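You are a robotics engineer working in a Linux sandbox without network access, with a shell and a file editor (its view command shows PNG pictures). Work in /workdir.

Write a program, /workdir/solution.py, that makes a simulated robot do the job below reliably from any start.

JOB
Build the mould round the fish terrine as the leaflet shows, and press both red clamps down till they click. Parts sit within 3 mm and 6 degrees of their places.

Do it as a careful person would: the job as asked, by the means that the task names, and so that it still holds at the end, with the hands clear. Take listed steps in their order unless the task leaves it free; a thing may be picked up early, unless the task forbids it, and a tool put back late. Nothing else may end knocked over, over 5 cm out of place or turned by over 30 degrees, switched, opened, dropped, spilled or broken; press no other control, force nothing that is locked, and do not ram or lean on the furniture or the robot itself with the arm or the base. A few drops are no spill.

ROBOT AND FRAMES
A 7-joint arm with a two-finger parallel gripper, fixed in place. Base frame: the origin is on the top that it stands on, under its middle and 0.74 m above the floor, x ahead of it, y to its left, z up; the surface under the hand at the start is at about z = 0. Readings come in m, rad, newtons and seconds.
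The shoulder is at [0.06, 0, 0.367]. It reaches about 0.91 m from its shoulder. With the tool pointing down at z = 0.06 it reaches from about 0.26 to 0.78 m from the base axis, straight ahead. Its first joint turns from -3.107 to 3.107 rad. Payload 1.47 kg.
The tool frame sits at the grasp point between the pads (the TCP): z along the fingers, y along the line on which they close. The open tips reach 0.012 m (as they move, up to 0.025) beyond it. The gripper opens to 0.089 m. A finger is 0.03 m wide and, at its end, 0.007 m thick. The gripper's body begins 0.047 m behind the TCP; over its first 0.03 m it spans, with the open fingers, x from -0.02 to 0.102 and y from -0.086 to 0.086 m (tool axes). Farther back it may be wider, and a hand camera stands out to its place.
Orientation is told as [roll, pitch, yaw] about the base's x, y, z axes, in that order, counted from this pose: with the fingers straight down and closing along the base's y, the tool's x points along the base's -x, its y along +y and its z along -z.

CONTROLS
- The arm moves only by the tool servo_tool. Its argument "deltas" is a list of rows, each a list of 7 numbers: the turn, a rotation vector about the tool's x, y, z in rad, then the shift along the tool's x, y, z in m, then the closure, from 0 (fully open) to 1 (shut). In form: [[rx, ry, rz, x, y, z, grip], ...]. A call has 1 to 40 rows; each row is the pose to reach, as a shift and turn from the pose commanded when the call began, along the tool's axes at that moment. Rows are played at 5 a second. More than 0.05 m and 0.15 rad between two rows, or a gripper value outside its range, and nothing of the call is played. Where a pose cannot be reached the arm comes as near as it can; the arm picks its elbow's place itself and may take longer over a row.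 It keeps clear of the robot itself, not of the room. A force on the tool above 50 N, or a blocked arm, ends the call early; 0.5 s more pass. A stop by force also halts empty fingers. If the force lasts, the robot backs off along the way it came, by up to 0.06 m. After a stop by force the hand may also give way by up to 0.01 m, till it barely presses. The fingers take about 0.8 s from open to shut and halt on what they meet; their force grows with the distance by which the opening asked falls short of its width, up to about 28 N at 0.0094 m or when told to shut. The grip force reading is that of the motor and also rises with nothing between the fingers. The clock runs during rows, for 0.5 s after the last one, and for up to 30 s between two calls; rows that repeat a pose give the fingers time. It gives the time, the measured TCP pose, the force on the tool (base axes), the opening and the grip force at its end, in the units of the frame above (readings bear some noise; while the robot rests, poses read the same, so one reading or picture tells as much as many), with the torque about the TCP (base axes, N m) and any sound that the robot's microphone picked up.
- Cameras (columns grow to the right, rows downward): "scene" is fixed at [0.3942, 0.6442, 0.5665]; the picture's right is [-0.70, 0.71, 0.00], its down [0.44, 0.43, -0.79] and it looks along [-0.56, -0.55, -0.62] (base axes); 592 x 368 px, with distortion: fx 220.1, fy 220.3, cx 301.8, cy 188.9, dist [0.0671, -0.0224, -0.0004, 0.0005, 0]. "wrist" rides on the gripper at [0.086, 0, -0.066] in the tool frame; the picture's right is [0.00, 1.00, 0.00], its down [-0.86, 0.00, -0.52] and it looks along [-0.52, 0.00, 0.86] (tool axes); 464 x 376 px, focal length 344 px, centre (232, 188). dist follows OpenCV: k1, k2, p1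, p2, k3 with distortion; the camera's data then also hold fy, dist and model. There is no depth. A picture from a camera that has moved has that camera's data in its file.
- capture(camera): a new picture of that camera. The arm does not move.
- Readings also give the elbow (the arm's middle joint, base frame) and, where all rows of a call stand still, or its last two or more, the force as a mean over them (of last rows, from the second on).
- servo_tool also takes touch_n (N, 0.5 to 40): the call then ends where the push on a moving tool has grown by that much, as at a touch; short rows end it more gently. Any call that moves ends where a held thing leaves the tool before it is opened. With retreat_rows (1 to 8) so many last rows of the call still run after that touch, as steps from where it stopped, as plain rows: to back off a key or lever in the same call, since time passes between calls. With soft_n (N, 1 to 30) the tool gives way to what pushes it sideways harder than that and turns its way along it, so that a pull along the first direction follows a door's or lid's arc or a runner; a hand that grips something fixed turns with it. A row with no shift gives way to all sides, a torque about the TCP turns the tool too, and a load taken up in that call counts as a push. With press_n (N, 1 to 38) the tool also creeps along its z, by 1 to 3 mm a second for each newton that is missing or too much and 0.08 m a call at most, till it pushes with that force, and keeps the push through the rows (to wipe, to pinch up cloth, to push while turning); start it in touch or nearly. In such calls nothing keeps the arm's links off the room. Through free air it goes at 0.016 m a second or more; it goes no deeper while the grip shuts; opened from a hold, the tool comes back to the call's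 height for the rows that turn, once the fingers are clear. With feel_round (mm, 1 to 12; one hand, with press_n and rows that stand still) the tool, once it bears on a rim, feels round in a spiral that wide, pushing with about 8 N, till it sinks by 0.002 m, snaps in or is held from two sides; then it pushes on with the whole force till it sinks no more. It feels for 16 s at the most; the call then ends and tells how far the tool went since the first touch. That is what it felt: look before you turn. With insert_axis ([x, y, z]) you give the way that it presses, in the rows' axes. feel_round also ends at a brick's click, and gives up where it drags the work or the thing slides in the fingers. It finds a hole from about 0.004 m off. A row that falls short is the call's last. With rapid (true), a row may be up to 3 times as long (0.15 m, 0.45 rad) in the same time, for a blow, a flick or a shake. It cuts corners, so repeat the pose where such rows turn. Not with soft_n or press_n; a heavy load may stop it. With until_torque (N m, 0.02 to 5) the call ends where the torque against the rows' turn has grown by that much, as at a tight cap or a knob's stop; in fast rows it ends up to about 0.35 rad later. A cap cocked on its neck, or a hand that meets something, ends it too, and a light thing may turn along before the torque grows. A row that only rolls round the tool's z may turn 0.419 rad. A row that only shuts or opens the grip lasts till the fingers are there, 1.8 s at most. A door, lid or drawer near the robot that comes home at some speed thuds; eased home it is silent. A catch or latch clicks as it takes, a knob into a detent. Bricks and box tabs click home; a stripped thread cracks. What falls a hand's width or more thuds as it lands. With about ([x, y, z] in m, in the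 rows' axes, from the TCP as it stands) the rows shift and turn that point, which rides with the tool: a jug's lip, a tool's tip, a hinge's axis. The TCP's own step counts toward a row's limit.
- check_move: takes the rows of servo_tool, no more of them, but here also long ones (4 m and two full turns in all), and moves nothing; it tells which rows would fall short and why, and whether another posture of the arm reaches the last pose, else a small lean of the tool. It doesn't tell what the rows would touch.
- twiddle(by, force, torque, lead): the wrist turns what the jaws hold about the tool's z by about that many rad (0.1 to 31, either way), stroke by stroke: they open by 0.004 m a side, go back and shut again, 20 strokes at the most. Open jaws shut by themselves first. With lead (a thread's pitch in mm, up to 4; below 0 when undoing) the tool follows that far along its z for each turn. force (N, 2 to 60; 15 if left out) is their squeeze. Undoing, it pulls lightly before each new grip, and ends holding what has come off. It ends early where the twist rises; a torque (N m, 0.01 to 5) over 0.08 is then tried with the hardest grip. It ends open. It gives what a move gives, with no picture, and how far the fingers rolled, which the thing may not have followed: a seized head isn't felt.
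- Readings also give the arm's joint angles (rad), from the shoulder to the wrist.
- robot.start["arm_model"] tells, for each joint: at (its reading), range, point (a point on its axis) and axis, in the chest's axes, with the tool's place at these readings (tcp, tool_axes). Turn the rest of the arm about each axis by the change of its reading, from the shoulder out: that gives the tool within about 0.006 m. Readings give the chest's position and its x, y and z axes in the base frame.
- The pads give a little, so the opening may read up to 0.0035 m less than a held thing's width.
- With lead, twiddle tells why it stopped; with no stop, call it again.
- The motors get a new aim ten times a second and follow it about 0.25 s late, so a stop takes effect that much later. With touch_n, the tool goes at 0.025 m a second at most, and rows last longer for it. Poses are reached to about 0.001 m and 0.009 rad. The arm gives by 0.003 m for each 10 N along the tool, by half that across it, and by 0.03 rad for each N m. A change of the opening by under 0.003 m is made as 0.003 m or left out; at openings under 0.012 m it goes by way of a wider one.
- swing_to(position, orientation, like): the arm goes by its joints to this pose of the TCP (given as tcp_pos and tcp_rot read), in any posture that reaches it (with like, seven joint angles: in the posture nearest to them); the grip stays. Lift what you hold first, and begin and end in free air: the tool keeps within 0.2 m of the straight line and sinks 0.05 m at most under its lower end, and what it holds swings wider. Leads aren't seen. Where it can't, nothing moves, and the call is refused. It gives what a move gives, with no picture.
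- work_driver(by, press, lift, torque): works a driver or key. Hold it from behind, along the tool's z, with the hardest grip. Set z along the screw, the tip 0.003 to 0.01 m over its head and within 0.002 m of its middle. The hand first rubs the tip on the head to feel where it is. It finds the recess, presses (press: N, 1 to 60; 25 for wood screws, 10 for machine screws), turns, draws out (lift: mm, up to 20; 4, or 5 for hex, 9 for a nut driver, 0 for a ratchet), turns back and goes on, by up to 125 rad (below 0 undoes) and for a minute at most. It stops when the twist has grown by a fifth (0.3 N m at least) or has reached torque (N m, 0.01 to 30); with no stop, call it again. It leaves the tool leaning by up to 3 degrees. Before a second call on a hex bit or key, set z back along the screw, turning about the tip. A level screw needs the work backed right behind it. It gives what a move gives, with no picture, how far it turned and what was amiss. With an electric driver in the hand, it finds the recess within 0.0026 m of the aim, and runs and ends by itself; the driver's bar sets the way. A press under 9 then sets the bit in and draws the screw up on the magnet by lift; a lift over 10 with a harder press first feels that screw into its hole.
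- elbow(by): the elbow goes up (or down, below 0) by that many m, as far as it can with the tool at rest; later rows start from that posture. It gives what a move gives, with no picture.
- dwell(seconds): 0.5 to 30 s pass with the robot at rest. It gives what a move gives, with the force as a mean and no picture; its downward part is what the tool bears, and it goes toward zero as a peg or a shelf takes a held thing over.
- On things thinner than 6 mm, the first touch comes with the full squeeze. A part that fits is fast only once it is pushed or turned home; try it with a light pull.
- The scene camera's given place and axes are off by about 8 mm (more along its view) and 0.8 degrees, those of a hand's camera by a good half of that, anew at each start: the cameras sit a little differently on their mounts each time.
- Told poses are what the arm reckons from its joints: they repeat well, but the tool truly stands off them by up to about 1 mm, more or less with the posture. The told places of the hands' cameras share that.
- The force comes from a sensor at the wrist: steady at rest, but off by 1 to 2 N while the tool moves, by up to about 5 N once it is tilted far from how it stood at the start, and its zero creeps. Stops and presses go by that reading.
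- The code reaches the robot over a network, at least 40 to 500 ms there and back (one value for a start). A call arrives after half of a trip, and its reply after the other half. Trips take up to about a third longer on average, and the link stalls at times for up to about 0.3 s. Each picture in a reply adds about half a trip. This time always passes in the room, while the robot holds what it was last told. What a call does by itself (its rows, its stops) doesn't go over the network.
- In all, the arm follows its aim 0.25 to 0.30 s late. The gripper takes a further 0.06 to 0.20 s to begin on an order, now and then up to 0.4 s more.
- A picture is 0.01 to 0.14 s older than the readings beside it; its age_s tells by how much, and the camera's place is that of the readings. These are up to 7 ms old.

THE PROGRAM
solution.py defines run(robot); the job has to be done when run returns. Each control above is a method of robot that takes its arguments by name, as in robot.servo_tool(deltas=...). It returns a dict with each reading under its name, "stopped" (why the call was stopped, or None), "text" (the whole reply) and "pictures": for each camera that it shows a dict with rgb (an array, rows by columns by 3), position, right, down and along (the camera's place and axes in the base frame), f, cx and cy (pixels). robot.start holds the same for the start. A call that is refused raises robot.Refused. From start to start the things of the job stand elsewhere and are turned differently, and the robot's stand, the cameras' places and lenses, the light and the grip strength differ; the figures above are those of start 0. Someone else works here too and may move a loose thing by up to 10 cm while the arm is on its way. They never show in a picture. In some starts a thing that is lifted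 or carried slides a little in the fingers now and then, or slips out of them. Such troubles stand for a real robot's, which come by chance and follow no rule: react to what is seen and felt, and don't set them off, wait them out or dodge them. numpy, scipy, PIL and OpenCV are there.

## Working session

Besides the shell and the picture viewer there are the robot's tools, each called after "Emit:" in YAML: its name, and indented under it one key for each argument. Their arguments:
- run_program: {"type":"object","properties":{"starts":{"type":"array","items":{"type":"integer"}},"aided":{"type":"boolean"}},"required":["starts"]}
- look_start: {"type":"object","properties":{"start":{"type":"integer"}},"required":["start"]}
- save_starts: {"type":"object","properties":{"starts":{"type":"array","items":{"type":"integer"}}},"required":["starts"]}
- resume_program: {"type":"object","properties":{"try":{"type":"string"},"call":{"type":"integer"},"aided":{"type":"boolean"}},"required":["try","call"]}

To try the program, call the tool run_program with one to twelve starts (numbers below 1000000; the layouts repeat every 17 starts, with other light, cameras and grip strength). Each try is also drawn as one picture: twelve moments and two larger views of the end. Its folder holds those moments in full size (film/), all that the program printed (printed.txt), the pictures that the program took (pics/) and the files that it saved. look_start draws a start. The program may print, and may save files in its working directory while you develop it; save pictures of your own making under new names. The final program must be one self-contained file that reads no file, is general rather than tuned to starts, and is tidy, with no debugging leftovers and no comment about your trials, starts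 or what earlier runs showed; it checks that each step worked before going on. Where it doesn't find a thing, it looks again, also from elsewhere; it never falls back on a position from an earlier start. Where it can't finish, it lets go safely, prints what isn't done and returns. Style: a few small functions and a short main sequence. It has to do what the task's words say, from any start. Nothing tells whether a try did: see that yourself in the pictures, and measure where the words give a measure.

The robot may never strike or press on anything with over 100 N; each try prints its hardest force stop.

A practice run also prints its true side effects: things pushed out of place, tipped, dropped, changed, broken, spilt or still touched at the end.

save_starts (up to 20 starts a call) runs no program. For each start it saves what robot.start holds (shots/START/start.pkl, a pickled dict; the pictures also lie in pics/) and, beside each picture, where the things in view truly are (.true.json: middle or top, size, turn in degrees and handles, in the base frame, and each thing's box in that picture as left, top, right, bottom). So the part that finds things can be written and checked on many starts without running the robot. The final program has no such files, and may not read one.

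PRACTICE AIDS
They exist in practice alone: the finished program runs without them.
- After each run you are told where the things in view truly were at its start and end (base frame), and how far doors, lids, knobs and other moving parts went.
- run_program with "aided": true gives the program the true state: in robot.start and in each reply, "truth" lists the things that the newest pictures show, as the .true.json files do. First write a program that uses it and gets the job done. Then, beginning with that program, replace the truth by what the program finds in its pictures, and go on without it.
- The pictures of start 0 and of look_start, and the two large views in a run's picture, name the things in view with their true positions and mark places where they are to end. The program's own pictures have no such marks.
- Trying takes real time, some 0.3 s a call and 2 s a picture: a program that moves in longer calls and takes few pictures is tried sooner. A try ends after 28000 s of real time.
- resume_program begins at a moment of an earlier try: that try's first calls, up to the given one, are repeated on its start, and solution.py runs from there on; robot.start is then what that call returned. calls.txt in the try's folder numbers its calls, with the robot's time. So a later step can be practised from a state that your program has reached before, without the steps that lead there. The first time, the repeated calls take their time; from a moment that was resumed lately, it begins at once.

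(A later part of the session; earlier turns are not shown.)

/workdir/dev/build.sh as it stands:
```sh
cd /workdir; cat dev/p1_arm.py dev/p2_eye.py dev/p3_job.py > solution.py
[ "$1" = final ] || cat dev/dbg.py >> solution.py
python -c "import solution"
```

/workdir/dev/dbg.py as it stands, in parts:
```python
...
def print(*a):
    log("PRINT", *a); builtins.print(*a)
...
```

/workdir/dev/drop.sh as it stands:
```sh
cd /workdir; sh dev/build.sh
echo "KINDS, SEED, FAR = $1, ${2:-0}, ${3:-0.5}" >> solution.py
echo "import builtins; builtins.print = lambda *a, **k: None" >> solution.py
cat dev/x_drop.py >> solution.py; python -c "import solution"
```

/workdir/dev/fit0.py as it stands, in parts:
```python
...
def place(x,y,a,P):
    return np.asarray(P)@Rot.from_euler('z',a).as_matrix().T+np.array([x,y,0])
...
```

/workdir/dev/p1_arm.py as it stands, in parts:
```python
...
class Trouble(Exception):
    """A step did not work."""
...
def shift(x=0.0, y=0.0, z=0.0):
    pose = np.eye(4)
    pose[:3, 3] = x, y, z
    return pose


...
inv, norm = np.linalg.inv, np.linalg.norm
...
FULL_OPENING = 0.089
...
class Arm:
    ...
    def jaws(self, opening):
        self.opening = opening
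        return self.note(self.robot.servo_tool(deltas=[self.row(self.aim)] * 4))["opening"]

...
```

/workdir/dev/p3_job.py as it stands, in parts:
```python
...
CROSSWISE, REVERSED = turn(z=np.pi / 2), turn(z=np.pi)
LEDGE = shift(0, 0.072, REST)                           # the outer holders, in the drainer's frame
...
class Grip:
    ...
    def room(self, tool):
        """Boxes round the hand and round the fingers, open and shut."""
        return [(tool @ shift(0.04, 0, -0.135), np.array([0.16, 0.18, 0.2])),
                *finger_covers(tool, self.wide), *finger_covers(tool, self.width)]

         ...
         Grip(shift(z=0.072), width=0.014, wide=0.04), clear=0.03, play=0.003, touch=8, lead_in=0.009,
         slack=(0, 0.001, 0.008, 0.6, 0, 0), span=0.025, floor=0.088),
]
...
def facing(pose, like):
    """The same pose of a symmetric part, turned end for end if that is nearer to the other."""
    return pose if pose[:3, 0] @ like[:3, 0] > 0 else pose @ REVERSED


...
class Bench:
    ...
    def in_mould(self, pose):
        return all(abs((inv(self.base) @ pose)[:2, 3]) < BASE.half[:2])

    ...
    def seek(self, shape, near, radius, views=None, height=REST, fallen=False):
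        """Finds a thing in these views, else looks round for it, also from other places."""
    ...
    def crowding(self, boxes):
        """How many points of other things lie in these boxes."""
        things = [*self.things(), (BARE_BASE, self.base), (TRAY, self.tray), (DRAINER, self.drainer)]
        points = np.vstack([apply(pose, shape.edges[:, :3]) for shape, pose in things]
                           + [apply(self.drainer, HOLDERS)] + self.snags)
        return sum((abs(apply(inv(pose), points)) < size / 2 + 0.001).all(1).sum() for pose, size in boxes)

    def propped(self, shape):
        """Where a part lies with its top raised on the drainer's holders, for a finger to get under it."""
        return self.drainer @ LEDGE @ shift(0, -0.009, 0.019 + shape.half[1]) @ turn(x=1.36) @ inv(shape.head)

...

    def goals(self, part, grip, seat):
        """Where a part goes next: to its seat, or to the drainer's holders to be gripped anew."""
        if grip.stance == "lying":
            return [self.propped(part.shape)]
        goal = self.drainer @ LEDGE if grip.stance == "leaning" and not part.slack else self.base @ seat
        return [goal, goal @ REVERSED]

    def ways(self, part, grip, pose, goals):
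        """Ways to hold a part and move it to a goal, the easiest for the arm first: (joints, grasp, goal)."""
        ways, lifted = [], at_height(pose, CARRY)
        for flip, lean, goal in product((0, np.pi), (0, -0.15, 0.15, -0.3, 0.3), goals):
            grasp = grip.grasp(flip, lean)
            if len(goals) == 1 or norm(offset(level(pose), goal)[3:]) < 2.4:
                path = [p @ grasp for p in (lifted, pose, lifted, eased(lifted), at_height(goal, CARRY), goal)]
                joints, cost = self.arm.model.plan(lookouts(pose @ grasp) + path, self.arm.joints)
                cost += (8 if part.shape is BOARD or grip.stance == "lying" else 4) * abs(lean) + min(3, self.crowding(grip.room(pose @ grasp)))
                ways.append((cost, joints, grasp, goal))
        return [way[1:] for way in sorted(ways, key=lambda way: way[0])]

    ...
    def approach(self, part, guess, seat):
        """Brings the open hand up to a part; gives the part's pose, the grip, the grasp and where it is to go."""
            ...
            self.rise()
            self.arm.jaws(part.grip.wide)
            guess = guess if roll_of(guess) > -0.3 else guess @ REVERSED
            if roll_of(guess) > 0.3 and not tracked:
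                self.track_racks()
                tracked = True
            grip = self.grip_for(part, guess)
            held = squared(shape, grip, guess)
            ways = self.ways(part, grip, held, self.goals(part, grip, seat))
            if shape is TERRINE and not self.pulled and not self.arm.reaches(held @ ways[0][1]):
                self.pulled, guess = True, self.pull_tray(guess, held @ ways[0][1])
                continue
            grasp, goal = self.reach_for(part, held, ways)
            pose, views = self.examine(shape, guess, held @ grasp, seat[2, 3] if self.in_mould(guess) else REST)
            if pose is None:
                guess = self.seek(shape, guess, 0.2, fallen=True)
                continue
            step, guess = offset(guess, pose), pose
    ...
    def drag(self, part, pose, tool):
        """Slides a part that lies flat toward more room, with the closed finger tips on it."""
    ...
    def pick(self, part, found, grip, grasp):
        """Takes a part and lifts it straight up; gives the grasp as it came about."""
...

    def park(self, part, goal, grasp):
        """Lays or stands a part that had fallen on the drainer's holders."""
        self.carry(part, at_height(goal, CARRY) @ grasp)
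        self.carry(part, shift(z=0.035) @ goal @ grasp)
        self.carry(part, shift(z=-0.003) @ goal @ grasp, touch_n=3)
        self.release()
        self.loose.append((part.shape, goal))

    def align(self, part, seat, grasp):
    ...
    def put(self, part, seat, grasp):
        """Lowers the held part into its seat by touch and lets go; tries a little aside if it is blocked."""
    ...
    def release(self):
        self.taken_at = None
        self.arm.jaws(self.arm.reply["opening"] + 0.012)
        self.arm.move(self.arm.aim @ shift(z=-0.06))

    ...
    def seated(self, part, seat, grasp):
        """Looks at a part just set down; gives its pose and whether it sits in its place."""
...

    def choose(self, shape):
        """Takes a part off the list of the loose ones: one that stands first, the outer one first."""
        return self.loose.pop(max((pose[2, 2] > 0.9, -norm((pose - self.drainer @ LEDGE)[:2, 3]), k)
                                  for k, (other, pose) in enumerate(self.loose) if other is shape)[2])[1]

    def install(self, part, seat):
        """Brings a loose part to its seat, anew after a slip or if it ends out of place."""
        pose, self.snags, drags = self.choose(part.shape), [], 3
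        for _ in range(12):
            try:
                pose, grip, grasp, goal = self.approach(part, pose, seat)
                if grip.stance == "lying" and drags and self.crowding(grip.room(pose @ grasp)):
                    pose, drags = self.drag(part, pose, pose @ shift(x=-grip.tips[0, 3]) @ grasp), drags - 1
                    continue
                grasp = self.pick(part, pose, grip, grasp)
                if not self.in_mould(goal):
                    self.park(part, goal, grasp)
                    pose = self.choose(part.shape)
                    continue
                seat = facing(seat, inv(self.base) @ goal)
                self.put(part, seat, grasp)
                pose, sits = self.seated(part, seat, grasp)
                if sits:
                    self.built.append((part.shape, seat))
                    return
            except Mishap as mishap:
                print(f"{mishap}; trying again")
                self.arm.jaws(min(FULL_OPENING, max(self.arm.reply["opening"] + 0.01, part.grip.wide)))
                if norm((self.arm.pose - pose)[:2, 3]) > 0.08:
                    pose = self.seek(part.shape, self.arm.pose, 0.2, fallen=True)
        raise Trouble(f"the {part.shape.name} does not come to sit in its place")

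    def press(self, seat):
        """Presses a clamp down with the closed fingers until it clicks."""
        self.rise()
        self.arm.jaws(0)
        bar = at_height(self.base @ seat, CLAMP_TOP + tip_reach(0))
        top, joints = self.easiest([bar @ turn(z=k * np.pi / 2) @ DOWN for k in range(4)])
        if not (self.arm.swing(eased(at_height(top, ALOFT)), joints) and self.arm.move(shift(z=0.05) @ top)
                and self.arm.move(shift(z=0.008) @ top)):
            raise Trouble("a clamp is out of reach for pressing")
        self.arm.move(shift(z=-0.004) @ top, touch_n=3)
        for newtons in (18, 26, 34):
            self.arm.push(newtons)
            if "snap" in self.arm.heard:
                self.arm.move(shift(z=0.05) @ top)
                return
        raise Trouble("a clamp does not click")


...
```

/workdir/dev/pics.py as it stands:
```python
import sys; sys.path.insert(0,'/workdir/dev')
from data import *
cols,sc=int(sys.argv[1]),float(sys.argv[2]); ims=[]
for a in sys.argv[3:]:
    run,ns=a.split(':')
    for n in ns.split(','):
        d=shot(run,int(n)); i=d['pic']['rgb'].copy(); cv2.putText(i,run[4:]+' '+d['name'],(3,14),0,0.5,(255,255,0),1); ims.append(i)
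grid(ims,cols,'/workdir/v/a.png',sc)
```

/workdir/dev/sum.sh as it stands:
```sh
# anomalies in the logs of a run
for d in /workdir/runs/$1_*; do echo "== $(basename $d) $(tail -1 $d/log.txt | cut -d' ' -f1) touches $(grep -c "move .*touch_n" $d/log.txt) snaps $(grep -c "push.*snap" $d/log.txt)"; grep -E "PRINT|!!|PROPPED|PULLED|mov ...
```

Emit:
run_program:
  starts: [36,37,38,39,40,41]
  aided: true

```text
start 36: the program ran to its end; ended at 1467 s after 769 calls; force stops 0; side effects: none; picture: runs/031_start36/film.png
truly, at the start (base frame, m): mould base middle [0.433, -0.172, 0.016], turned 174.0 degrees; long side plate middle [0.69, -0.293, 0.037], turned 180.0 degrees; end plate middle [0.748, -0.221, 0.037], turned 180.0 degrees; long side plate middle [0.69, -0.365, 0.037], turned 180.0 degrees; end plate middle [0.632, -0.221, 0.037], turned 180.0 degrees; fish terrine middle [0.156, -0.221, 0.029], turned -179.0 degrees; pressing board middle [0.157, -0.297, 0.022], turned -179.0 degrees; bridge clamp middle [0.158, -0.358, 0.051], turned -89.0 degrees; bridge clamp middle [0.159, -0.41, 0.051], turned -89.0 degrees
truly, at the end (base frame, m): mould base middle [0.433, -0.172, 0.016], turned 174.0 degrees; long side plate middle [0.43, -0.203, 0.049], turned 174.0 degrees; end plate middle [0.749, -0.208, 0.037], turned 178.0 degrees; long side plate middle [0.687, -0.317, 0.022], turned -2.0 degrees; end plate middle [0.636, -0.203, 0.037], turned 177.0 degrees; fish terrine middle [0.434, -0.172, 0.051], turned 174.0 degrees; pressing board middle [0.157, -0.297, 0.022], turned -179.0 degrees; bridge clamp middle [0.158, -0.358, 0.051], turned -89.0 degrees; bridge clamp middle [0.159, -0.41, 0.051], turned -89.0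 degrees; plate drainer middle [0.688, -0.277, 0.01], turned 178.0 degrees; terrine mould leaflet middle [0.477, -0.568, 0.133], turned 179.0 degrees

start 37: the program ran to its end; ended at 1420 s after 695 calls; force stops 0; side effects: none; picture: runs/031_start37/film.png
truly, at the start (base frame, m): mould base middle [0.213, 0.364, 0.016], turned 157.0 degrees; long side plate middle [0.259, 0.627, 0.037], turned -101.0 degrees; end plate middle [0.199, 0.697, 0.037], turned -101.0 degrees; long side plate middle [0.33, 0.613, 0.037], turned -101.0 degrees; end plate middle [0.178, 0.583, 0.037], turned -101.0 degrees; fish terrine middle [0.172, 0.108, 0.029], turned -89.0 degrees; pressing board middle [0.248, 0.108, 0.022], turned -89.0 degrees; bridge clamp middle [0.309, 0.109, 0.051], turned 1.0 degrees; bridge clamp middle [0.361, 0.109, 0.051], turned 1.0 degrees; terrine mould leaflet middle [0.527, 0.288, 0.133], turned -90.0 degrees; terrine tray middle [0.26, 0.108, 0.009], turned -89.0 degrees; plate drainer middle [0.259, 0.627, 0.01], turned -101.0 degrees
truly, at the end (base frame, m): mould base middle [0.213, 0.364, 0.016], turned 157.0 degrees; long side plate middle [0.226, 0.393, 0.049], turned -23.0 degrees; end plate middle [0.291, 0.331, 0.049], turned -114.0 degrees; long side plate middle [0.201, 0.336, 0.049], turned -24.0 degrees; end plate middle [0.136, 0.398, 0.049], turned -113.0 degrees; pressing board middle [0.216, 0.364, 0.094], turned 156.0 degrees; bridge clamp middle [0.259, 0.344, 0.063], turned -24.0 degrees; bridge clamp middle [0.167, 0.384, 0.063], turned -23.0 degrees; terrine mould leaflet middle [0.532, 0.289, 0.133], turned -89.0 degrees; terrine tray middle [0.302, 0.107, 0.009], turned -90.0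 degrees; plate drainer middle [0.259, 0.627, 0.01], turned -101.0 degrees

start 38: the program ran to its end; ended at 1738 s after 872 calls; force stops 0; side effects: none; picture: runs/031_start38/film.png
truly, at the start (base frame, m): mould base middle [0.41, 0.077, 0.016], turned 119.0 degrees; long side plate middle [0.619, 0.218, 0.037], turned -134.0 degrees; end plate middle [0.607, 0.31, 0.037], turned -134.0 degrees; long side plate middle [0.67, 0.168, 0.037], turned -134.0 degrees; end plate middle [0.526, 0.226, 0.037], turned -134.0 degrees; fish terrine middle [0.194, -0.053, 0.029], turned -135.0 degrees; pressing board middle [0.248, -0.107, 0.022], turned -135.0 degrees; bridge clamp middle [0.292, -0.15, 0.051], turned -45.0 degrees; bridge clamp middle [0.328, -0.187, 0.051], turned -45.0 degrees; terrine mould leaflet middle [0.658, -0.084, 0.133], turned -134.0 degrees; terrine tray middle [0.257, -0.115, 0.009], turned -135.0 degrees; plate drainer middle [0.619, 0.218, 0.01], turned -134.0 degrees
truly, at the end (base frame, m): mould base middle [0.41, 0.077, 0.016], turned 119.0 degrees; long side plate middle [0.438, 0.092, 0.049], turned -61.0 degrees; end plate middle [0.369, 0.15, 0.049], turned -150.0 degrees; long side plate middle [0.383, 0.061, 0.049], turned -61.0 degrees; end plate middle [0.451, 0.004, 0.049], turned 29.0 degrees; pressing board middle [0.411, 0.077, 0.094], turned -61.0 degrees; bridge clamp middle [0.435, 0.033, 0.063], turned -61.0 degrees; bridge clamp middle [0.386, 0.12, 0.063], turned -61.0 degrees; terrine mould leaflet middle [0.661, -0.089, 0.133], turned -135.0 degrees; terrine tray middle [0.274, -0.132, 0.009], turned -135.0 degrees; plate drainer middle [0.617, 0.219, 0.01], turned -134.0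 degrees

start 39: the program ran to its end; ended at 1255 s after 667 calls; force stops 0; side effects: none; picture: runs/031_start39/film.png
truly, at the start (base frame, m): mould base middle [0.334, 0.003, 0.016], turned -29.0 degrees; long side plate middle [0.562, 0.117, 0.037], turned -135.0 degrees; end plate middle [0.551, 0.209, 0.037], turned -135.0 degrees; long side plate middle [0.613, 0.066, 0.037], turned -135.0 degrees; end plate middle [0.47, 0.126, 0.037], turned -135.0 degrees; fish terrine middle [0.145, -0.175, 0.029], turned -136.0 degrees; pressing board middle [0.198, -0.23, 0.022], turned -136.0 degrees; bridge clamp middle [0.241, -0.274, 0.051], turned -46.0 degrees; bridge clamp middle [0.278, -0.311, 0.051], turned -46.0 degrees; terrine mould leaflet middle [0.521, -0.282, 0.133], turned -135.0 degrees; terrine tray middle [0.207, -0.238, 0.009], turned -136.0 degrees
truly, at the end (base frame, m): mould base middle [0.334, 0.003, 0.016], turned -29.0 degrees; long side plate middle [0.588, 0.09, 0.022], turned 45.0 degrees; end plate middle [0.55, 0.21, 0.037], turned -135.0 degrees; long side plate middle [0.319, -0.024, 0.049], turned 151.0 degrees; end plate middle [0.469, 0.129, 0.037], turned -137.0 degrees; fish terrine middle [0.336, 0.003, 0.051], turned -29.0 degrees; pressing board middle [0.203, -0.236, 0.022], turned -136.0 degrees; bridge clamp middle [0.244, -0.279, 0.051], turned -46.0 degrees; bridge clamp middle [0.28, -0.317, 0.051], turned -46.0 degrees; plate drainer middle [0.56, 0.118, 0.01], turned -135.0 degrees; napkin middle [0.743, 0.376, 0.016], its own corners [[0.779, 0.357, 0.001], [0.776, 0.282, 0.015], [0.613, 0.262, 0.001], [0.749, 0.518, 0.001]], 37% lying open; terrine mould leaflet middle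 [0.521, -0.282, 0.133], turned -135.0 degrees

start 40: the program ran to its end; ended at 1143 s after 626 calls; force stops 0; side effects: none; picture: runs/031_start40/film.png
truly, at the start (base frame, m): mould base middle [0.384, -0.005, 0.016], turned -13.0 degrees; long side plate middle [0.602, 0.157, 0.037], turned -131.0 degrees; end plate middle [0.586, 0.248, 0.037], turned -131.0 degrees; long side plate middle [0.656, 0.109, 0.037], turned -131.0 degrees; end plate middle [0.51, 0.16, 0.037], turned -131.0 degrees; fish terrine middle [0.158, -0.156, 0.029], turned -133.0 degrees; pressing board middle [0.213, -0.208, 0.022], turned -133.0 degrees; bridge clamp middle [0.257, -0.251, 0.051], turned -43.0 degrees; bridge clamp middle [0.295, -0.286, 0.051], turned -43.0 degrees; terrine mould leaflet middle [0.607, -0.202, 0.133], turned -132.0 degrees; terrine tray middle [0.221, -0.216, 0.009], turned -133.0 degrees
truly, at the end (base frame, m): mould base middle [0.384, -0.005, 0.016], turned -13.0 degrees; long side plate middle [0.605, 0.155, 0.037], turned -130.0 degrees; end plate middle [0.589, 0.245, 0.037], turned -130.0 degrees; long side plate middle [0.598, 0.096, 0.023], turned -131.0 degrees; end plate middle [0.514, 0.157, 0.037], turned -130.0 degrees; fish terrine middle [0.383, -0.005, 0.051], turned -13.0 degrees; pressing board middle [0.242, -0.239, 0.022], turned -134.0 degrees; bridge clamp middle [0.286, -0.28, 0.051], turned -44.0 degrees; bridge clamp middle [0.323, -0.316, 0.051], turned -44.0 degrees; plate drainer middle [0.606, 0.154, 0.01], turned -130.0 degrees; terrine mould leaflet middle [0.608, -0.202, 0.133], turned -132.0 degrees; napkin middle [0.779, 0.411, 0.016], its own corners [[0.814, 0.392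, 0.001], [0.811, 0.318, 0.015], [0.648, 0.298, 0.001], [0.784, 0.553, 0.001]], 37% lying open

start 41: the program ran to its end; ended at 927 s after 484 calls; force stops 0; side effects: none; picture: runs/031_start41/film.png
truly, at the start (base frame, m): mould base middle [0.307, -0.319, 0.016], turned -82.0 degrees; long side plate middle [0.564, -0.293, 0.037], turned 176.0 degrees; end plate middle [0.627, -0.226, 0.037], turned 176.0 degrees; long side plate middle [0.559, -0.365, 0.037], turned 176.0 degrees; end plate middle [0.512, -0.217, 0.037], turned 176.0 degrees; fish terrine middle [0.05, -0.225, 0.029], turned 180.0 degrees; pressing board middle [0.05, -0.301, 0.022], turned 180.0 degrees; bridge clamp middle [0.05, -0.363, 0.051], turned -90.0 degrees; bridge clamp middle [0.05, -0.414, 0.051], turned -90.0 degrees; plate drainer middle [0.564, -0.293, 0.01], turned 176.0 degrees; terrine tray middle [0.05, -0.313, 0.009], turned -180.0 degrees; terrine mould leaflet middle [0.297, -0.574, 0.133], turned 179.0 degrees
truly, at the end (base frame, m): mould base middle [0.307, -0.319, 0.016], turned -82.0 degrees; long side plate middle [0.338, -0.314, 0.049], turned 98.0 degrees; end plate middle [0.32, -0.402, 0.049], turned -172.0 degrees; long side plate middle [0.277, -0.323, 0.049], turned 98.0 degrees; end plate middle [0.296, -0.235, 0.049], turned -171.0 degrees; fish terrine middle [0.307, -0.32, 0.051], turned -81.0 degrees; pressing board middle [0.308, -0.319, 0.094], turned -82.0 degrees; bridge clamp middle [0.314, -0.368, 0.063], turned -82.0 degrees; bridge clamp middle [0.3, -0.269, 0.063], turned -82.0 degrees; terrine mould leaflet middle [0.297, -0.574, 0.133], turned 179.0 degrees; plate drainer middle [0.564, -0.293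, 0.01], turned 176.0 degrees; terrine tray middle [0.05, -0.313, 0.009], turned -180.0 degrees
```

```bash
cd /workdir; sh dev/sum.sh 031 110 | grep -v "dropped; trying"
```

```text
== 031_start36 [230|1462s] touches 25 snaps 0
[45|228s] !! DROPPED long plate 0.1 [ 0.551  -0.2849  0.2049]
[69|359s] !! DRAGGED [-0.0212 -0.0212]
[86|453s] !! DRAGGED [-0.0212 -0.0212]
[106|574s] !! DRAGGED [ 0.   -0.03]
[123|664s] PRINT the fingers met something at the long plate; trying again
[146|806s]   move False {'speed': 0.06} [-0.0004  0.0003 -0.0749] 0.0273 row 5: the held thing left the tool; 
[146|806s] PRINT the long plate slipped out; trying again
[161|898s] PROPPED long plate
[183|1047s] PROPPED long plate
[200|1136s] PRINT the fingers missed the long plate; trying again
[203|1169s] PRINT the fingers missed the long plate; trying again
[206|1202s] PRINT the fingers missed the long plate; trying again
[209|1234s] PRINT the fingers missed the long plate; trying again
[212|1268s] PRINT the fingers missed the long plate; trying again
[215|1300s] PRINT the fingers missed the long plate; trying again
[218|1332s] PRINT the fingers missed the long plate; trying again
[221|1364s] PRINT the fingers missed the long plate; trying again
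[224|1396s] PRINT the fingers missed the long plate; trying again
[227|1428s] PRINT the fingers missed the long plate; trying again
[230|1461s] PRINT the fingers missed the long plate; trying again
[230|1462s] !! FAILED long plate the long plate does not come to sit in its place
== 031_start37 [201|1416s] touches 28 snaps 2
[29|162s] PULLED [0.044  0.0003]
[39|265s] !! DROPPED long plate 0.06 [0.2898 0.5238 0.2053]
[62|486s] !! DROPPED end plate 0.1 [0.1691 0.5453 0.2015]
[86|720s] !! DROPPED clamp 0.18 [0.3104 0.1713 0.2323]
[109|844s] PRINT the fingers missed the clamp; trying again
[130|951s] PRINT the fingers missed the clamp; trying again
[145|1034s] !! DRAGGED [-0.0212  0.0212]
[160|1112s] PRINT the fingers missed the clamp; trying again
[175|1211s] PROPPED clamp
== 031_start38 [249|1734s] touches 35 snaps 2
[29|153s] PULLED [ 0.0171 -0.0168]
[39|249s] !! DROPPED long plate 0.19 [0.5737 0.1354 0.2054]
[62|456s]   move False {'speed': 0.06} [-0.0008  0.     -0.0643] 0.0 row 6: the held thing left the tool; th N
[62|456s] PRINT the end plate slipped out; trying again
[65|494s] !! DROPPED end plate 0.11 [0.4912 0.2097 0.202 ]
[88|647s] PROPPED end plate
[91|680s]   move False {'speed': 0.06} [ 0.0001 -0.0004 -0.073 ] 0.0 row 5: the held thing left the tool; th N
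[91|680s] PRINT the end plate slipped out; trying again
[94|714s]   move False {'speed': 0.06} [ 0.0001 -0.0002 -0.0528] 0.0 row 7: the held thing left the tool; th N
[94|714s] PRINT the end plate slipped out; trying again
[97|749s]   move False {'speed': 0.06} [-0.0008 -0.0001 -0.0613] 0.0 row 6: the held thing left the tool; th N
[97|749s] PRINT the end plate slipped out; trying again
[119|902s] PROPPED end plate
[143|1138s] !! DROPPED clamp 0.17 [ 0.3412 -0.1183  0.2322]
[166|1258s] PRINT the fingers missed the clamp; trying again
[187|1357s] !! DRAGGED [-0.03  0.  ]
[187|1365s]   !! swing failed [ 0.3151 -0.1579  0.37  ]
[204|1452s] PRINT the fingers missed the clamp; trying again
[230|1616s] PROPPED clamp
== 031_start39 [203|1251s] touches 22 snaps 0
[29|149s] PULLED [ 0.0063 -0.0064]
[36|205s] !! NOT SEATED terrine [-0.0098 -0.0002  0.0005 -0.0064 -0.0014 -0.003 ] err [0.1 0.8 0.5] -0.4 tilt 
[39|234s]   move False {'speed': 0.06} [-0.0002  0.0002 -0.0363] 0.05 row 7: the held thing left the tool; th 
[39|234s] PRINT the terrine slipped out; trying again
[56|372s]   move False {'speed': 0.06} [ 0.0002 -0.0008 -0.079 ] 0.0 row 5: the held thing left the tool; th N
[56|372s] PRINT the long plate slipped out; trying again
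[59|411s] !! DROPPED long plate 0.12 [0.5246 0.1004 0.2059]
[84|573s] !! DRAGGED [ 0.0212 -0.0212]
[99|662s] PROPPED long plate
[114|735s]   move False {'speed': 0.06} [-0.0002 -0.0001 -0.0384] 0.0 row 8: the held thing left the tool; th 
[114|735s] PRINT the long plate slipped out; trying again
[129|822s] PROPPED long plate
[134|874s] PRINT the fingers missed the long plate; trying again
[140|936s] PRINT the fingers missed the long plate; trying again
[155|1008s] PRINT the fingers missed the long plate; trying again
[170|1080s] PRINT the fingers missed the long plate; trying again
[185|1152s] PRINT the fingers missed the long plate; trying again
[203|1249s] PRINT the fingers missed the long plate; trying again
[203|1251s] !! FAILED long plate the long plate does not come to sit in its place
== 031_start40 [216|1139s] touches 15 snaps 0
[29|151s] PULLED [ 0.032  -0.0302]
[39|243s] !! DROPPED long plate 0.19 [0.5813 0.0724 0.206 ]
[60|364s] !! DRAGGED [ 0.0212 -0.0212]
[77|457s] !! DRAGGED [ 0.0212 -0.0212]
[94|551s] !! DRAGGED [ 0.0212 -0.0212]
[111|641s] PRINT the fingers met something at the long plate; trying again
[126|712s] PRINT the fingers met something at the long plate; trying again
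[141|784s] PRINT the fingers met something at the long plate; trying again
[156|855s] PRINT the fingers met something at the long plate; trying again
[171|926s] PRINT the fingers met something at the long plate; trying again
[186|997s] PRINT the fingers met something at the long plate; trying again
[201|1067s] PRINT the fingers met something at the long plate; trying again
[216|1137s] PRINT the fingers met something at the long plate; trying again
[216|1139s] !! FAILED long plate the long plate does not come to sit in its place
== 031_start41 [131|924s] touches 23 snaps 2
[40|252s] !! DROPPED long plate 0.06 [ 0.5366 -0.2949  0.2057]
[50|345s] !! DROPPED end plate 0.18 [ 0.4507 -0.2214  0.202 ]
[82|602s] !! DROPPED clamp 0.07 [ 0.0846 -0.3502  0.2318]
[105|733s] PROPPED clamp
```

```bash
cd /workdir; OMP_NUM_THREADS=1 python dev/pics.py 4 0.8 031_start36:123,146,198,200 031_start39:132,134,140,155 031_start40:60,94,110,111; g() { grep -v -E "    fit|  base|seek (tray|drainer)|ways|PRINT" runs/031_start$1/log.txt | awk -F'[][|]' -v a=$2 -v b=$3 '$2>=a && $2<=b' | cut -c1-160; }; g 36 146 203; echo; g 39 114 155; echo; g 40 111 126
```

```text
[146|800s] approach long plate err [-0.9 -0.1  0.1] 0.2 tilt 91.7/92 lying [ 0.    -0.005  0.033] tool z [-0.19  0.11 -0.98] [-0.6  0.9 -0.   1.5  0.   1.  -0.2
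[146|803s]   move True {'touch_n': 4} [-0.0001  0.0005  0.0004] 0.0759  None
[146|805s]   shut 0.066 [-0.6, 0.0, 0.3]
[146|806s]   move False {'speed': 0.06} [-0.0004  0.0003 -0.0749] 0.0273 row 5: the held thing left the tool; th None
[161|874s] approach long plate err [-1.   0.1  0.4] 0.2 tilt 91.8/92 lying [ 0.    -0.005  0.033] tool z [-0.18  0.11 -0.98] [-0.6  0.9 -0.   1.5  0.   1.  -0.2
[161|877s]   move True {'touch_n': 4} [-0.0002  0.     -0.0002] 0.0759  None
[161|878s]   shut 0.066 [-0.4, 0.0, 0.5]
[161|882s] picked 0.066 [-0.5, 0.1, -1.1]
[161|894s]   move False {'touch_n': 3} [ 0.0004 -0.0009  0.0071] 0.066 row 3: the force on the tool changed by None
[161|898s] PROPPED long plate
[164|926s] approach long plate err [-1.3  0.  -1.6] -0.3 tilt 0.3/0 standing [0.    0.    0.046] tool z [ 0.15 -0.01 -0.99] [-0.4  0.9 -0.1  1.4  0.2  0.7 -0.5]
[164|929s]   move True {'touch_n': 4} [ 0.      0.0003 -0.0001] 0.0296  None
[164|931s]   shut 0.0039 [-0.3, -0.4, 0.1]
[164|936s] picked 0.0039 [-0.1, -0.1, -1.5]
[165|939s]   in hand [ 0.  0.  0.  0. -0. -0.] err [-0.5 -0.4  2.4] -0.1 tilt 0.3/0
[166|942s]   in hand [ 0.  0.  0. -0.  0. -0.] err [-1.4  0.   2.6] -0.1 tilt 0.2/0
[166|946s]   move True {'touch_n': 3.0} [ 0.0003  0.0004 -0.0001] 0.0039  None
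[166|950s] put
[168|958s] SEATED long plate [0.0001 0.0004 0.     0.     0.     0.0017] err [-1.5  0.1  0. ] -0.1 tilt 0.0/0
[183|1026s] approach long plate err [ 0.9 -0.6  0.4] -0.2 tilt 78.8/79 leaning [0.   0.   0.05] tool z [ 0.11 -0.97 -0.19] [-0.1  1.  -0.2  1.5 -1.1  0.6  0.7]
[183|1029s]   move True {'touch_n': 4} [-0.0006 -0.0002 -0.0004] 0.02  None
[183|1030s]   shut 0.0091 [-0.4, -1.9, 5.2]
[183|1037s] picked 0.0039 [-0.2, -0.4, -1.0]
[183|1043s]   move False {'touch_n': 3} [ 0.0002 -0.0001  0.0242] 0.0039 row 2: the force on the tool changed by None
[183|1047s] PROPPED long plate
[200|1131s] approach long plate err [-6.7 69.2  7.3] -0.5 tilt 12.2/90 leaning [0.   0.   0.05] tool z [ 0.14 -0.21 -0.97] [-0.4  1.  -0.2  1.3  0.1  0.7 -0.5]
[200|1134s]   move True {'touch_n': 4} [ 0.0001 -0.0002 -0.0003] 0.02  None
[200|1136s]   shut 0.0 [0.0, -0.3, -0.1]
[203|1164s] approach long plate err [-5.6 70.   8.7] -0.5 tilt 10.4/90 standing [0.    0.    0.046] tool z [ 0.28 -0.18 -0.94] [-0.5  0.9 -0.   1.5  0.1  0.5 -0
[203|1167s]   move True {'touch_n': 4} [-0.0001 -0.0001  0.0004] 0.0296  None
[203|1169s]   shut 0.0 [-0.2, -0.4, 0.0]

[114|726s] approach long plate err [ 0.1 -0.4 -0.6] 0.2 tilt 79.2/79 leaning [0.   0.   0.05] tool z [ 0.7  -0.69 -0.19] [ 0.5  0.6 -0.2  2.1 -1.5  0.6  1. ]
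[114|729s]   move True {'touch_n': 4} [ 0.0001 -0.0001  0.    ] 0.0205  None
[114|731s]   shut 0.0095 [-2.5, -1.6, 7.8]
[114|735s]   move False {'speed': 0.06} [-0.0002 -0.0001 -0.0384] 0.0 row 8: the held thing left the tool; th None
[129|802s] approach long plate err [-0.   0.4 -1.3] -0.4 tilt 79.0/79 leaning [0.   0.   0.05] tool z [ 0.69 -0.7  -0.19] [ 0.6  0.7 -0.2  2.1 -1.4  0.6  1. ]
[129|805s]   move True {'touch_n': 4} [0.0001 0.0001 0.0002] 0.0195  None
[129|807s]   shut 0.008 [-1.4, -1.8, 7.9]
[129|812s] picked 0.004 [-1.4, -0.7, 0.1]
[129|819s]   move False {'touch_n': 3} [-0.0002 -0.0006  0.0213] 0.004 row 2: the force on the tool changed by None
[129|822s] PROPPED long plate
[134|869s] approach long plate err [-28.6  35.4  40.7] 0.1 tilt 15.8/90 standing [0.    0.    0.046] tool z [-0.19  0.19 -0.96] [-0.   0.8  0.1  1.4  0.2  1.1 -
[134|872s]   move True {'touch_n': 4} [-0.     -0.0007 -0.0002] 0.0295  None
[134|874s]   shut 0.0 [1.4, -0.8, 0.1]
[140|931s] approach long plate err [-26.   37.3  37.1] 0.3 tilt 17.8/90 standing [0.    0.    0.046] tool z [-0.24  0.19 -0.95] [ 0.1  0.9 -0.1  1.3  0.3  1.2 -
[140|934s]   move True {'touch_n': 4} [-0.     -0.0003 -0.0004] 0.0305  None
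[140|936s]   shut 0.0 [1.5, -1.3, 0.3]
[155|1003s] approach long plate err [ 26.  -37.5  37.1] 0.4 tilt 18.7/90 leaning [0.   0.   0.05] tool z [-0.25  0.2  -0.95] [-0.   0.9  0.1  1.3  0.2  1.2 -0.8
[155|1006s]   move True {'touch_n': 4} [-0.0006  0.0003 -0.0005] 0.0205  None
[155|1008s]   shut 0.0 [1.4, -1.4, 0.4]

[111|637s] approach long plate err [ 0.  -0.3  0.6] 0.5 tilt 68.4/68 lying [ 0.    -0.005  0.033] tool z [-0.31  0.2  -0.93] [ 0.1  0.9  0.   1.4  0.2  1.1 -0.9
[111|640s]   move False {'touch_n': 4} [ 0.0083 -0.0055  0.0241] 0.0759 row 2: the force on the tool changed by None
[126|709s] approach long plate err [ 0.1 -0.4  0.5] 0.5 tilt 68.4/68 lying [-0.0291 -0.005   0.033 ] tool z [-0.31  0.2  -0.93] [ 0.1  1.   0.   1.3  0.2  1.2 -
[126|711s]   move False {'touch_n': 4} [ 0.0087 -0.0049  0.0257] 0.0759 row 2: the force on the tool changed by None
```

View /workdir/v/a.png

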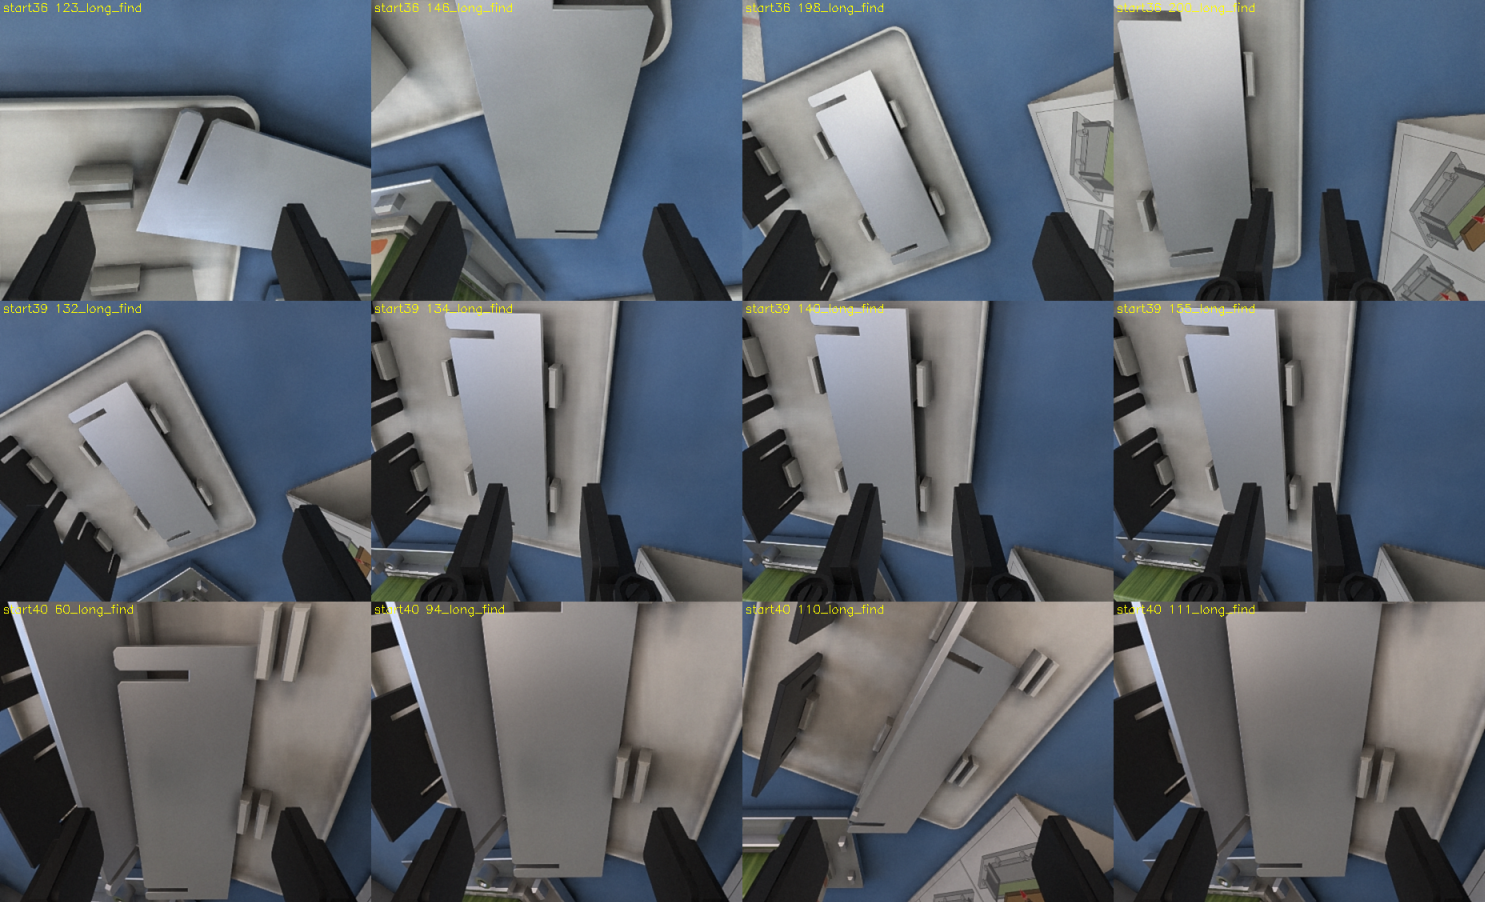

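```bash
cd /workdir; g() { grep -E "    fit long|seek long" runs/031_start$1/log.txt | awk -F'[][|]' -v a=$2 -v b=$3 '$2>=a && $2<=b' | cut -c1-160; }; g 36 184 203; echo; g 39 130 140; echo; g() { grep -v -E "    fit|  base|seek (tray|drainer)|ways|PRINT" runs/031_start$1/log.txt | awk -F'[][|]' -v a=$2 -v b=$3 '$2>=a && $2<=b' | cut -c1-160; }; g 37 87 182; echo; g 38 88 119;  OMP_NUM_THREADS=1 python dev/pics.py 4 0.8 031_start37:109,130,145,160 031_start38:166,187,204,230
```

```text
[185|1064s]     fit long plate 2 0.2 [ 0.6909 -0.3549  0.004 ] 3.099 0.0
[185|1064s]     fit long plate 2 0.27 [ 0.6819 -0.3553 -0.0016] 3.101 0.022
[185|1064s]     fit long plate 2 0.41 [ 0.7049 -0.3923  0.0051] -3.138 0.337
[199|1124s]     fit long plate 2 0.13 [ 0.7024 -0.3915  0.004 ] 3.099 0.0
[199|1124s]     fit long plate 2 0.41 [ 0.6912 -0.3904  0.0106] 3.1 0.209
[199|1124s]     fit long plate 2 0.4 [ 0.6948 -0.3907  0.0103] -3.135 0.31
[200|1131s]     fit long plate 1 0.35 [ 0.6912 -0.3901  0.0105] 3.099 0.209
[202|1156s]     fit long plate 2 0.13 [ 0.6955 -0.393   0.004 ] 3.099 0.0
[202|1156s]     fit long plate 2 0.51 [ 0.6894 -0.3905  0.0107] 3.099 0.182
[202|1156s]     fit long plate 2 0.49 [ 0.6978 -0.3908  0.0106] 3.098 0.182
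[203|1164s]     fit long plate 1 0.5 [ 0.6894 -0.3902  0.0106] 3.097 0.182

[131|842s]     fit long plate 2 0.18 [0.6094 0.0692 0.004 ] -2.303 0.0
[131|842s]     fit long plate 2 0.24 [ 0.6061  0.0707 -0.0085] -2.296 0.058
[131|842s]     fit long plate 2 0.45 [0.641  0.0895 0.0107] -2.333 0.198
[133|861s]     fit long plate 2 0.26 [0.6447 0.0884 0.004 ] -2.313 0.0
[133|861s]     fit long plate 2 0.44 [0.6339 0.0849 0.0199] -2.352 0.276
[133|861s]     fit long plate 2 0.41 [ 0.6368  0.0814 -0.0173] -2.345 0.036
[134|869s]     fit long plate 1 0.17 [0.6341 0.0847 0.0198] -2.372 0.276
[136|897s]     fit long plate 2 0.28 [0.633  0.0855 0.004 ] -2.37 0.0
[136|897s]     fit long plate 2 0.38 [0.6343 0.0841 0.0145] -2.356 0.294
[136|897s]     fit long plate 2 0.4 [0.634  0.0847 0.0155] -2.351 0.312
[137|904s]     fit long plate 1 0.05 [0.6345 0.0838 0.0144] -2.353 0.294
[139|924s]     fit long plate 2 0.27 [0.633 0.086 0.004] -2.381 0.0
[139|924s]     fit long plate 2 0.43 [0.6321 0.0825 0.0138] -2.352 0.31
[139|924s]     fit long plate 2 0.44 [0.6343 0.0845 0.0134] -2.353 0.302
[140|931s]     fit long plate 1 0.15 [0.6326 0.082  0.0136] -2.35 0.31

[94|760s] seek clamp err [-0.2 -3.8 -0.1] 0.3 tilt 95.9/90
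[109|838s] approach clamp err [ 0.4  4.4 -0.4] 0.2 tilt 95.4/90 lying [ 0.     -0.005   0.0805] tool z [ 0.09  0.02 -1.  ] [ 0.4  0.  -0.1  3.  -0.7  0.  -0.6]
[109|842s]   move True {'touch_n': 4} [-0.     -0.0001 -0.0004] 0.0352  None
[109|844s]   shut 0.0215 [-0.6, 0.6, 0.9]
[115|869s] seek clamp err [-1.2 -0.3 -0.7] -0.2 tilt 89.0/90
[130|946s] approach clamp err [-0.1 -3.2 -0.8] 0.5 tilt 85.0/90 lying [ 0.     -0.005   0.0805] tool z [-0.09 -0.02 -1.  ] [ 0.6  0.1 -0.1  2.9  0.2  0.3 -1.3]
[130|949s]   move True {'touch_n': 4} [-0.0002  0.0001  0.0001] 0.0348  None
[130|951s]   shut 0.0215 [-0.4, 0.0, 0.9]
[145|1026s] approach clamp err [-0.2 -3.6  0. ] 0.3 tilt 83.6/90 lying [ 0.     -0.005   0.0805] tool z [-0.11 -0.01 -0.99] [ 0.5  0.1 -0.1  2.8  0.2  0.3 -1.4]
[145|1029s]   shut 0.0 [-0.7, 0.1, 0.0]
[145|1032s]   move False {'touch_n': 2} [0.0014 0.0004 0.0113] 0.0 row 2: the force on the tool changed by None
[145|1034s]   move True {'speed': 0.02, 'press_n': 2} [-0.0001  0.0003  0.0002] 0.0  None
[145|1034s] !! DRAGGED [-0.0212  0.0212]
[160|1107s] approach clamp err [ 0.5 -3.3 -0.1] -0.1 tilt 84.8/90 lying [ 0.     -0.005   0.0805] tool z [-0.09 -0.   -1.  ] [ 0.6  0.1 -0.   2.9  0.2  0.3 -1.3
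[160|1111s]   move True {'touch_n': 4} [ 0.0001  0.     -0.0003] 0.0352  None
[160|1112s]   shut 0.0215 [-0.5, 0.4, 0.9]
[175|1187s] approach clamp err [-0.4 -3.8 -0.4] -0.5 tilt 83.3/90 lying [ 0.     -0.005   0.0805] tool z [-0.12 -0.   -0.99] [ 0.6  0.1 -0.1  2.9  0.2  0.3 -1.3
[175|1190s]   move True {'touch_n': 4} [-0.0004  0.0005  0.0002] 0.0352  None
[175|1192s]   shut 0.022 [-0.5, 0.2, 0.3]
[175|1197s] picked 0.022 [-0.5, 0.4, -0.8]
[175|1207s]   move True {'touch_n': 3} [0.0003 0.0001 0.0013] 0.022  None
[175|1211s] PROPPED clamp
[178|1239s] approach clamp err [-0.2  0.3 -1.3] -0.3 tilt 5.8/6 standing [0.    0.    0.072] tool z [ 0.1  -0.   -0.99] [ 0.4  0.  -0.1  2.6  0.   0.5 -1.3]
[178|1243s]   move True {'touch_n': 4} [-0.0002  0.0001 -0.0003] 0.0405  None
[178|1244s]   shut 0.014 [-0.5, 0.4, 0.2]
[178|1249s] picked 0.014 [-0.6, 0.6, -0.8]
[179|1254s]   in hand [ 0.     -0.0011 -0.0012 -0.0033  0.      0.    ] err [-0.7 -0.8 -2.2] -0.5 tilt 0.4/0
[180|1258s]   in hand [ 0.     -0.0006 -0.0009 -0.0043 -0.      0.    ] err [-0.6 -0.5 -1.7] -0.5 tilt 0.2/0
[180|1262s]   move True {'touch_n': 8} [0.0001 0.0002 0.0009] 0.014  None
[180|1266s] put
[182|1275s] SEATED clamp [ 0.0007 -0.0001 -0.      0.      0.     -0.0016] err [ 0.4 -0.4  0.5] -0.6 tilt 0.0/0
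[182|1281s]   shut 0.0 [-0.6, 0.3, -0.2]
[182|1288s]   move False {'touch_n': 3} [0.0004 0.0001 0.0037] 0.0 row 2: the force on the tool changed by None
[182|1291s]   push 18 0.1096 thudthudsnap

[88|624s] approach end plate err [ 0.  -0.3  0.3] 0.0 tilt 76.3/76 lying [ 0.0138 -0.005   0.033 ] tool z [ 0.18  0.19 -0.97] [ 0.4  0.5 -0.1  2.2  0.7  0.2  0.
[88|627s]   move True {'touch_n': 4} [ 0.0003 -0.0001 -0.0002] 0.0764  None
[88|629s]   shut 0.0659 [-0.9, -0.6, 1.0]
[88|633s] picked 0.0659 [-0.8, -0.3, 0.3]
[88|643s]   move False {'touch_n': 3} [-0.      0.0003  0.0045] 0.0659 row 3: the force on the tool changed by None
[88|647s] PROPPED end plate
[91|673s] approach end plate err [-0.3 -0.   0. ] 0.2 tilt 0.0/0 standing [0.    0.    0.042] tool z [-0. -0. -1.] [ 0.5  0.8  0.   1.5 -0.   0.8 -0.3]
[91|677s]   move True {'touch_n': 4} [-0.0002 -0.0001  0.    ] 0.0304  None
[91|678s]   shut 0.004 [-0.3, -1.0, 1.3]
[91|680s]   move False {'speed': 0.06} [ 0.0001 -0.0004 -0.073 ] 0.0 row 5: the held thing left the tool; th None
[94|707s] approach end plate err [-0.6  0.9  0. ] 0.5 tilt 0.0/0 standing [0.    0.    0.042] tool z [-0. -0. -1.] [ 0.5  0.8  0.   1.5 -0.   0.8 -0.3]
[94|710s]   move True {'touch_n': 4} [-0.     -0.0002 -0.0004] 0.0296  None
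[94|712s]   shut 0.004 [-0.1, -0.8, 1.4]
[94|714s]   move False {'speed': 0.06} [ 0.0001 -0.0002 -0.0528] 0.0 row 7: the held thing left the tool; th None
[97|742s] approach end plate err [-0.6  0.5  0. ] 0.3 tilt 0.0/0 standing [0.    0.    0.042] tool z [-0. -0. -1.] [ 0.5  0.8  0.   1.5 -0.   0.8 -0.3]
[97|745s]   move True {'touch_n': 4} [-0.0003  0.0002  0.0002] 0.0304  None
[97|747s]   shut 0.004 [-0.3, -0.8, 1.4]
[97|749s]   move False {'speed': 0.06} [-0.0008 -0.0001 -0.0613] 0.0 row 6: the held thing left the tool; th None
[100|776s] approach end plate err [-0.2  0.   0. ] -0.1 tilt 0.0/0 standing [0.    0.    0.042] tool z [-0. -0. -1.] [ 0.5  0.8  0.   1.5 -0.   0.8 -0.3]
[100|779s]   move True {'touch_n': 4} [-0.     -0.0004 -0.0001] 0.0304  None
[100|781s]   shut 0.004 [-0.3, -0.8, 1.2]
[100|786s] picked 0.004 [-0.1, -0.5, 0.8]
[101|789s]   in hand [ 0. -0.  0. -0. -0.  0.] err [-1.  -0.8 -0.1] -0.5 tilt 0.3/0
[102|792s]   in hand [-0. -0.  0. -0. -0.  0.] err [-1.6 -0.2  0. ] -0.4 tilt 0.3/0
[102|797s]   move True {'touch_n': 5} [-0.0002 -0.0003 -0.0005] 0.004  None
[102|800s] put
[104|809s] SEATED end plate [-0.0003  0.0003  0.      0.      0.      0.0085] err [-0.4  0.3  0. ] -0.2 tilt 0.0/0
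[119|880s] approach end plate err [ 0.9 -0.6  0.2] -0.2 tilt 79.0/79 leaning [0.   0.   0.05] tool z [ 0.7  -0.69 -0.19] [ 0.6  0.8 -0.1  1.7 -1.2  0.8  0.7]
[119|884s]   move True {'touch_n': 4} [ 0.0001  0.0003 -0.0001] 0.0203  None
[119|885s]   shut 0.0101 [-0.1, -2.3, 6.5]
[119|892s] picked 0.004 [0.1, -1.5, 1.2]
[119|899s]   move False {'touch_n': 3} [0.0001 0.0003 0.0043] 0.004 row 3: the force on the tool changed by None
[119|902s] PROPPED end plate
```

View /workdir/v/a.png

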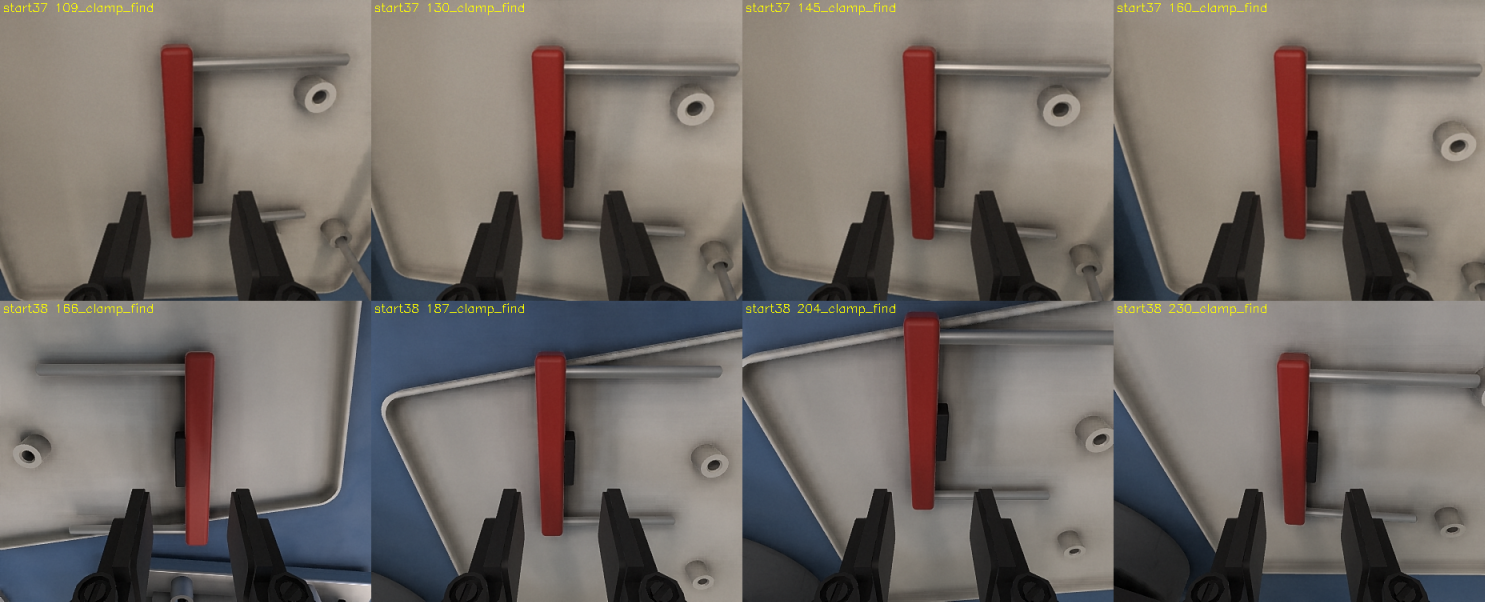

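```bash
cd /workdir; python - <<'E'
p='dev/p3_job.py'; s=open(p).read()
def rep(a,b):
    global s
    assert s.count(a)==1,(s.count(a),a)
    s=s.replace(a,b)
def cut(a,b,new):
    global s
    i=s.index(a); j=s.index(b,i); s=s[:i]+new+s[j:]
rep('span=0.025','span=0.022')
cut('    def goals(','    def ways(','')
rep('''            ways = self.ways(part, grip, held, self.goals(part, grip, seat))
''','''            goals = [self.propped(shape)] if grip.stance == "lying" else [self.base @ seat, self.base @ seat @ REVERSED]
            ways = self.ways(part, grip, held, goals)
''')
rep('''    def park(self, part, goal, grasp):
        """Lays or stands a part that had fallen on the drainer's holders."""''','''    def park(self, part, goal, grasp):
        """Lays a part that lay flat on the drainer's holders."""''')
rep('''        self.release()
        self.loose.append((part.shape, goal))
''','''        self.release()
        return goal
''')
cut('    def choose(','    def press(','''    def choose(self, shape):
        """Takes a part off the list of the loose ones: one in the mould first, then one that stands, the outer one first."""
        ranks = [(self.in_mould(pose), pose[2, 2] > 0.9, -norm((pose - self.drainer @ LEDGE)[:2, 3]), k)
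                 for k, (other, pose) in enumerate(self.loose) if other is shape]
        return self.loose.pop(max(ranks)[-1])[1]

    def advance(self, part, seat, may_drag):
        """Takes a loose part one stage on toward its seat; gives its pose if it isn't there yet."""
        pose, grip, grasp, goal = self.approach(part, self.choose(part.shape), seat)
        if grip.stance == "lying":
            if may_drag and self.crowding(grip.room(pose @ grasp)):
                return self.drag(part, pose, pose @ shift(x=-grip.tips[0, 3]) @ grasp)
            return self.park(part, goal, self.pick(part, pose, grip, grasp))
        seat, grasp = facing(seat, inv(self.base) @ goal), self.pick(part, pose, grip, grasp)
        self.put(part, seat, grasp)
        pose, sits = self.seated(part, seat, grasp)
        if not sits:
            return pose
        self.built.append((part.shape, seat))
        return None

    def install(self, part, seat):
        """Brings a loose part to its seat, anew after a slip or if it ends out of place."""
        self.snags = []
        for attempt in range(14):
            try:
                pose = self.advance(part, seat, may_drag=attempt % 3 < 2)
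            except Mishap as mishap:
                print(f"{mishap}; trying again")
                self.arm.jaws(min(FULL_OPENING, max(self.arm.reply["opening"] + 0.01, part.grip.wide)))
                pose = self.seek(part.shape, self.arm.pose, 0.2, fallen=True)
            if pose is None:
                return
            self.loose.append((part.shape, pose))
        raise Trouble(f"the {part.shape.name} does not come to sit in its place")

''')
open(p,'w').write(s)
E
sh dev/drop.sh '{"long plate": 1, "end plate": 1, "clamp": 0.3}' 1 0.3
```

```text
(no output)
```

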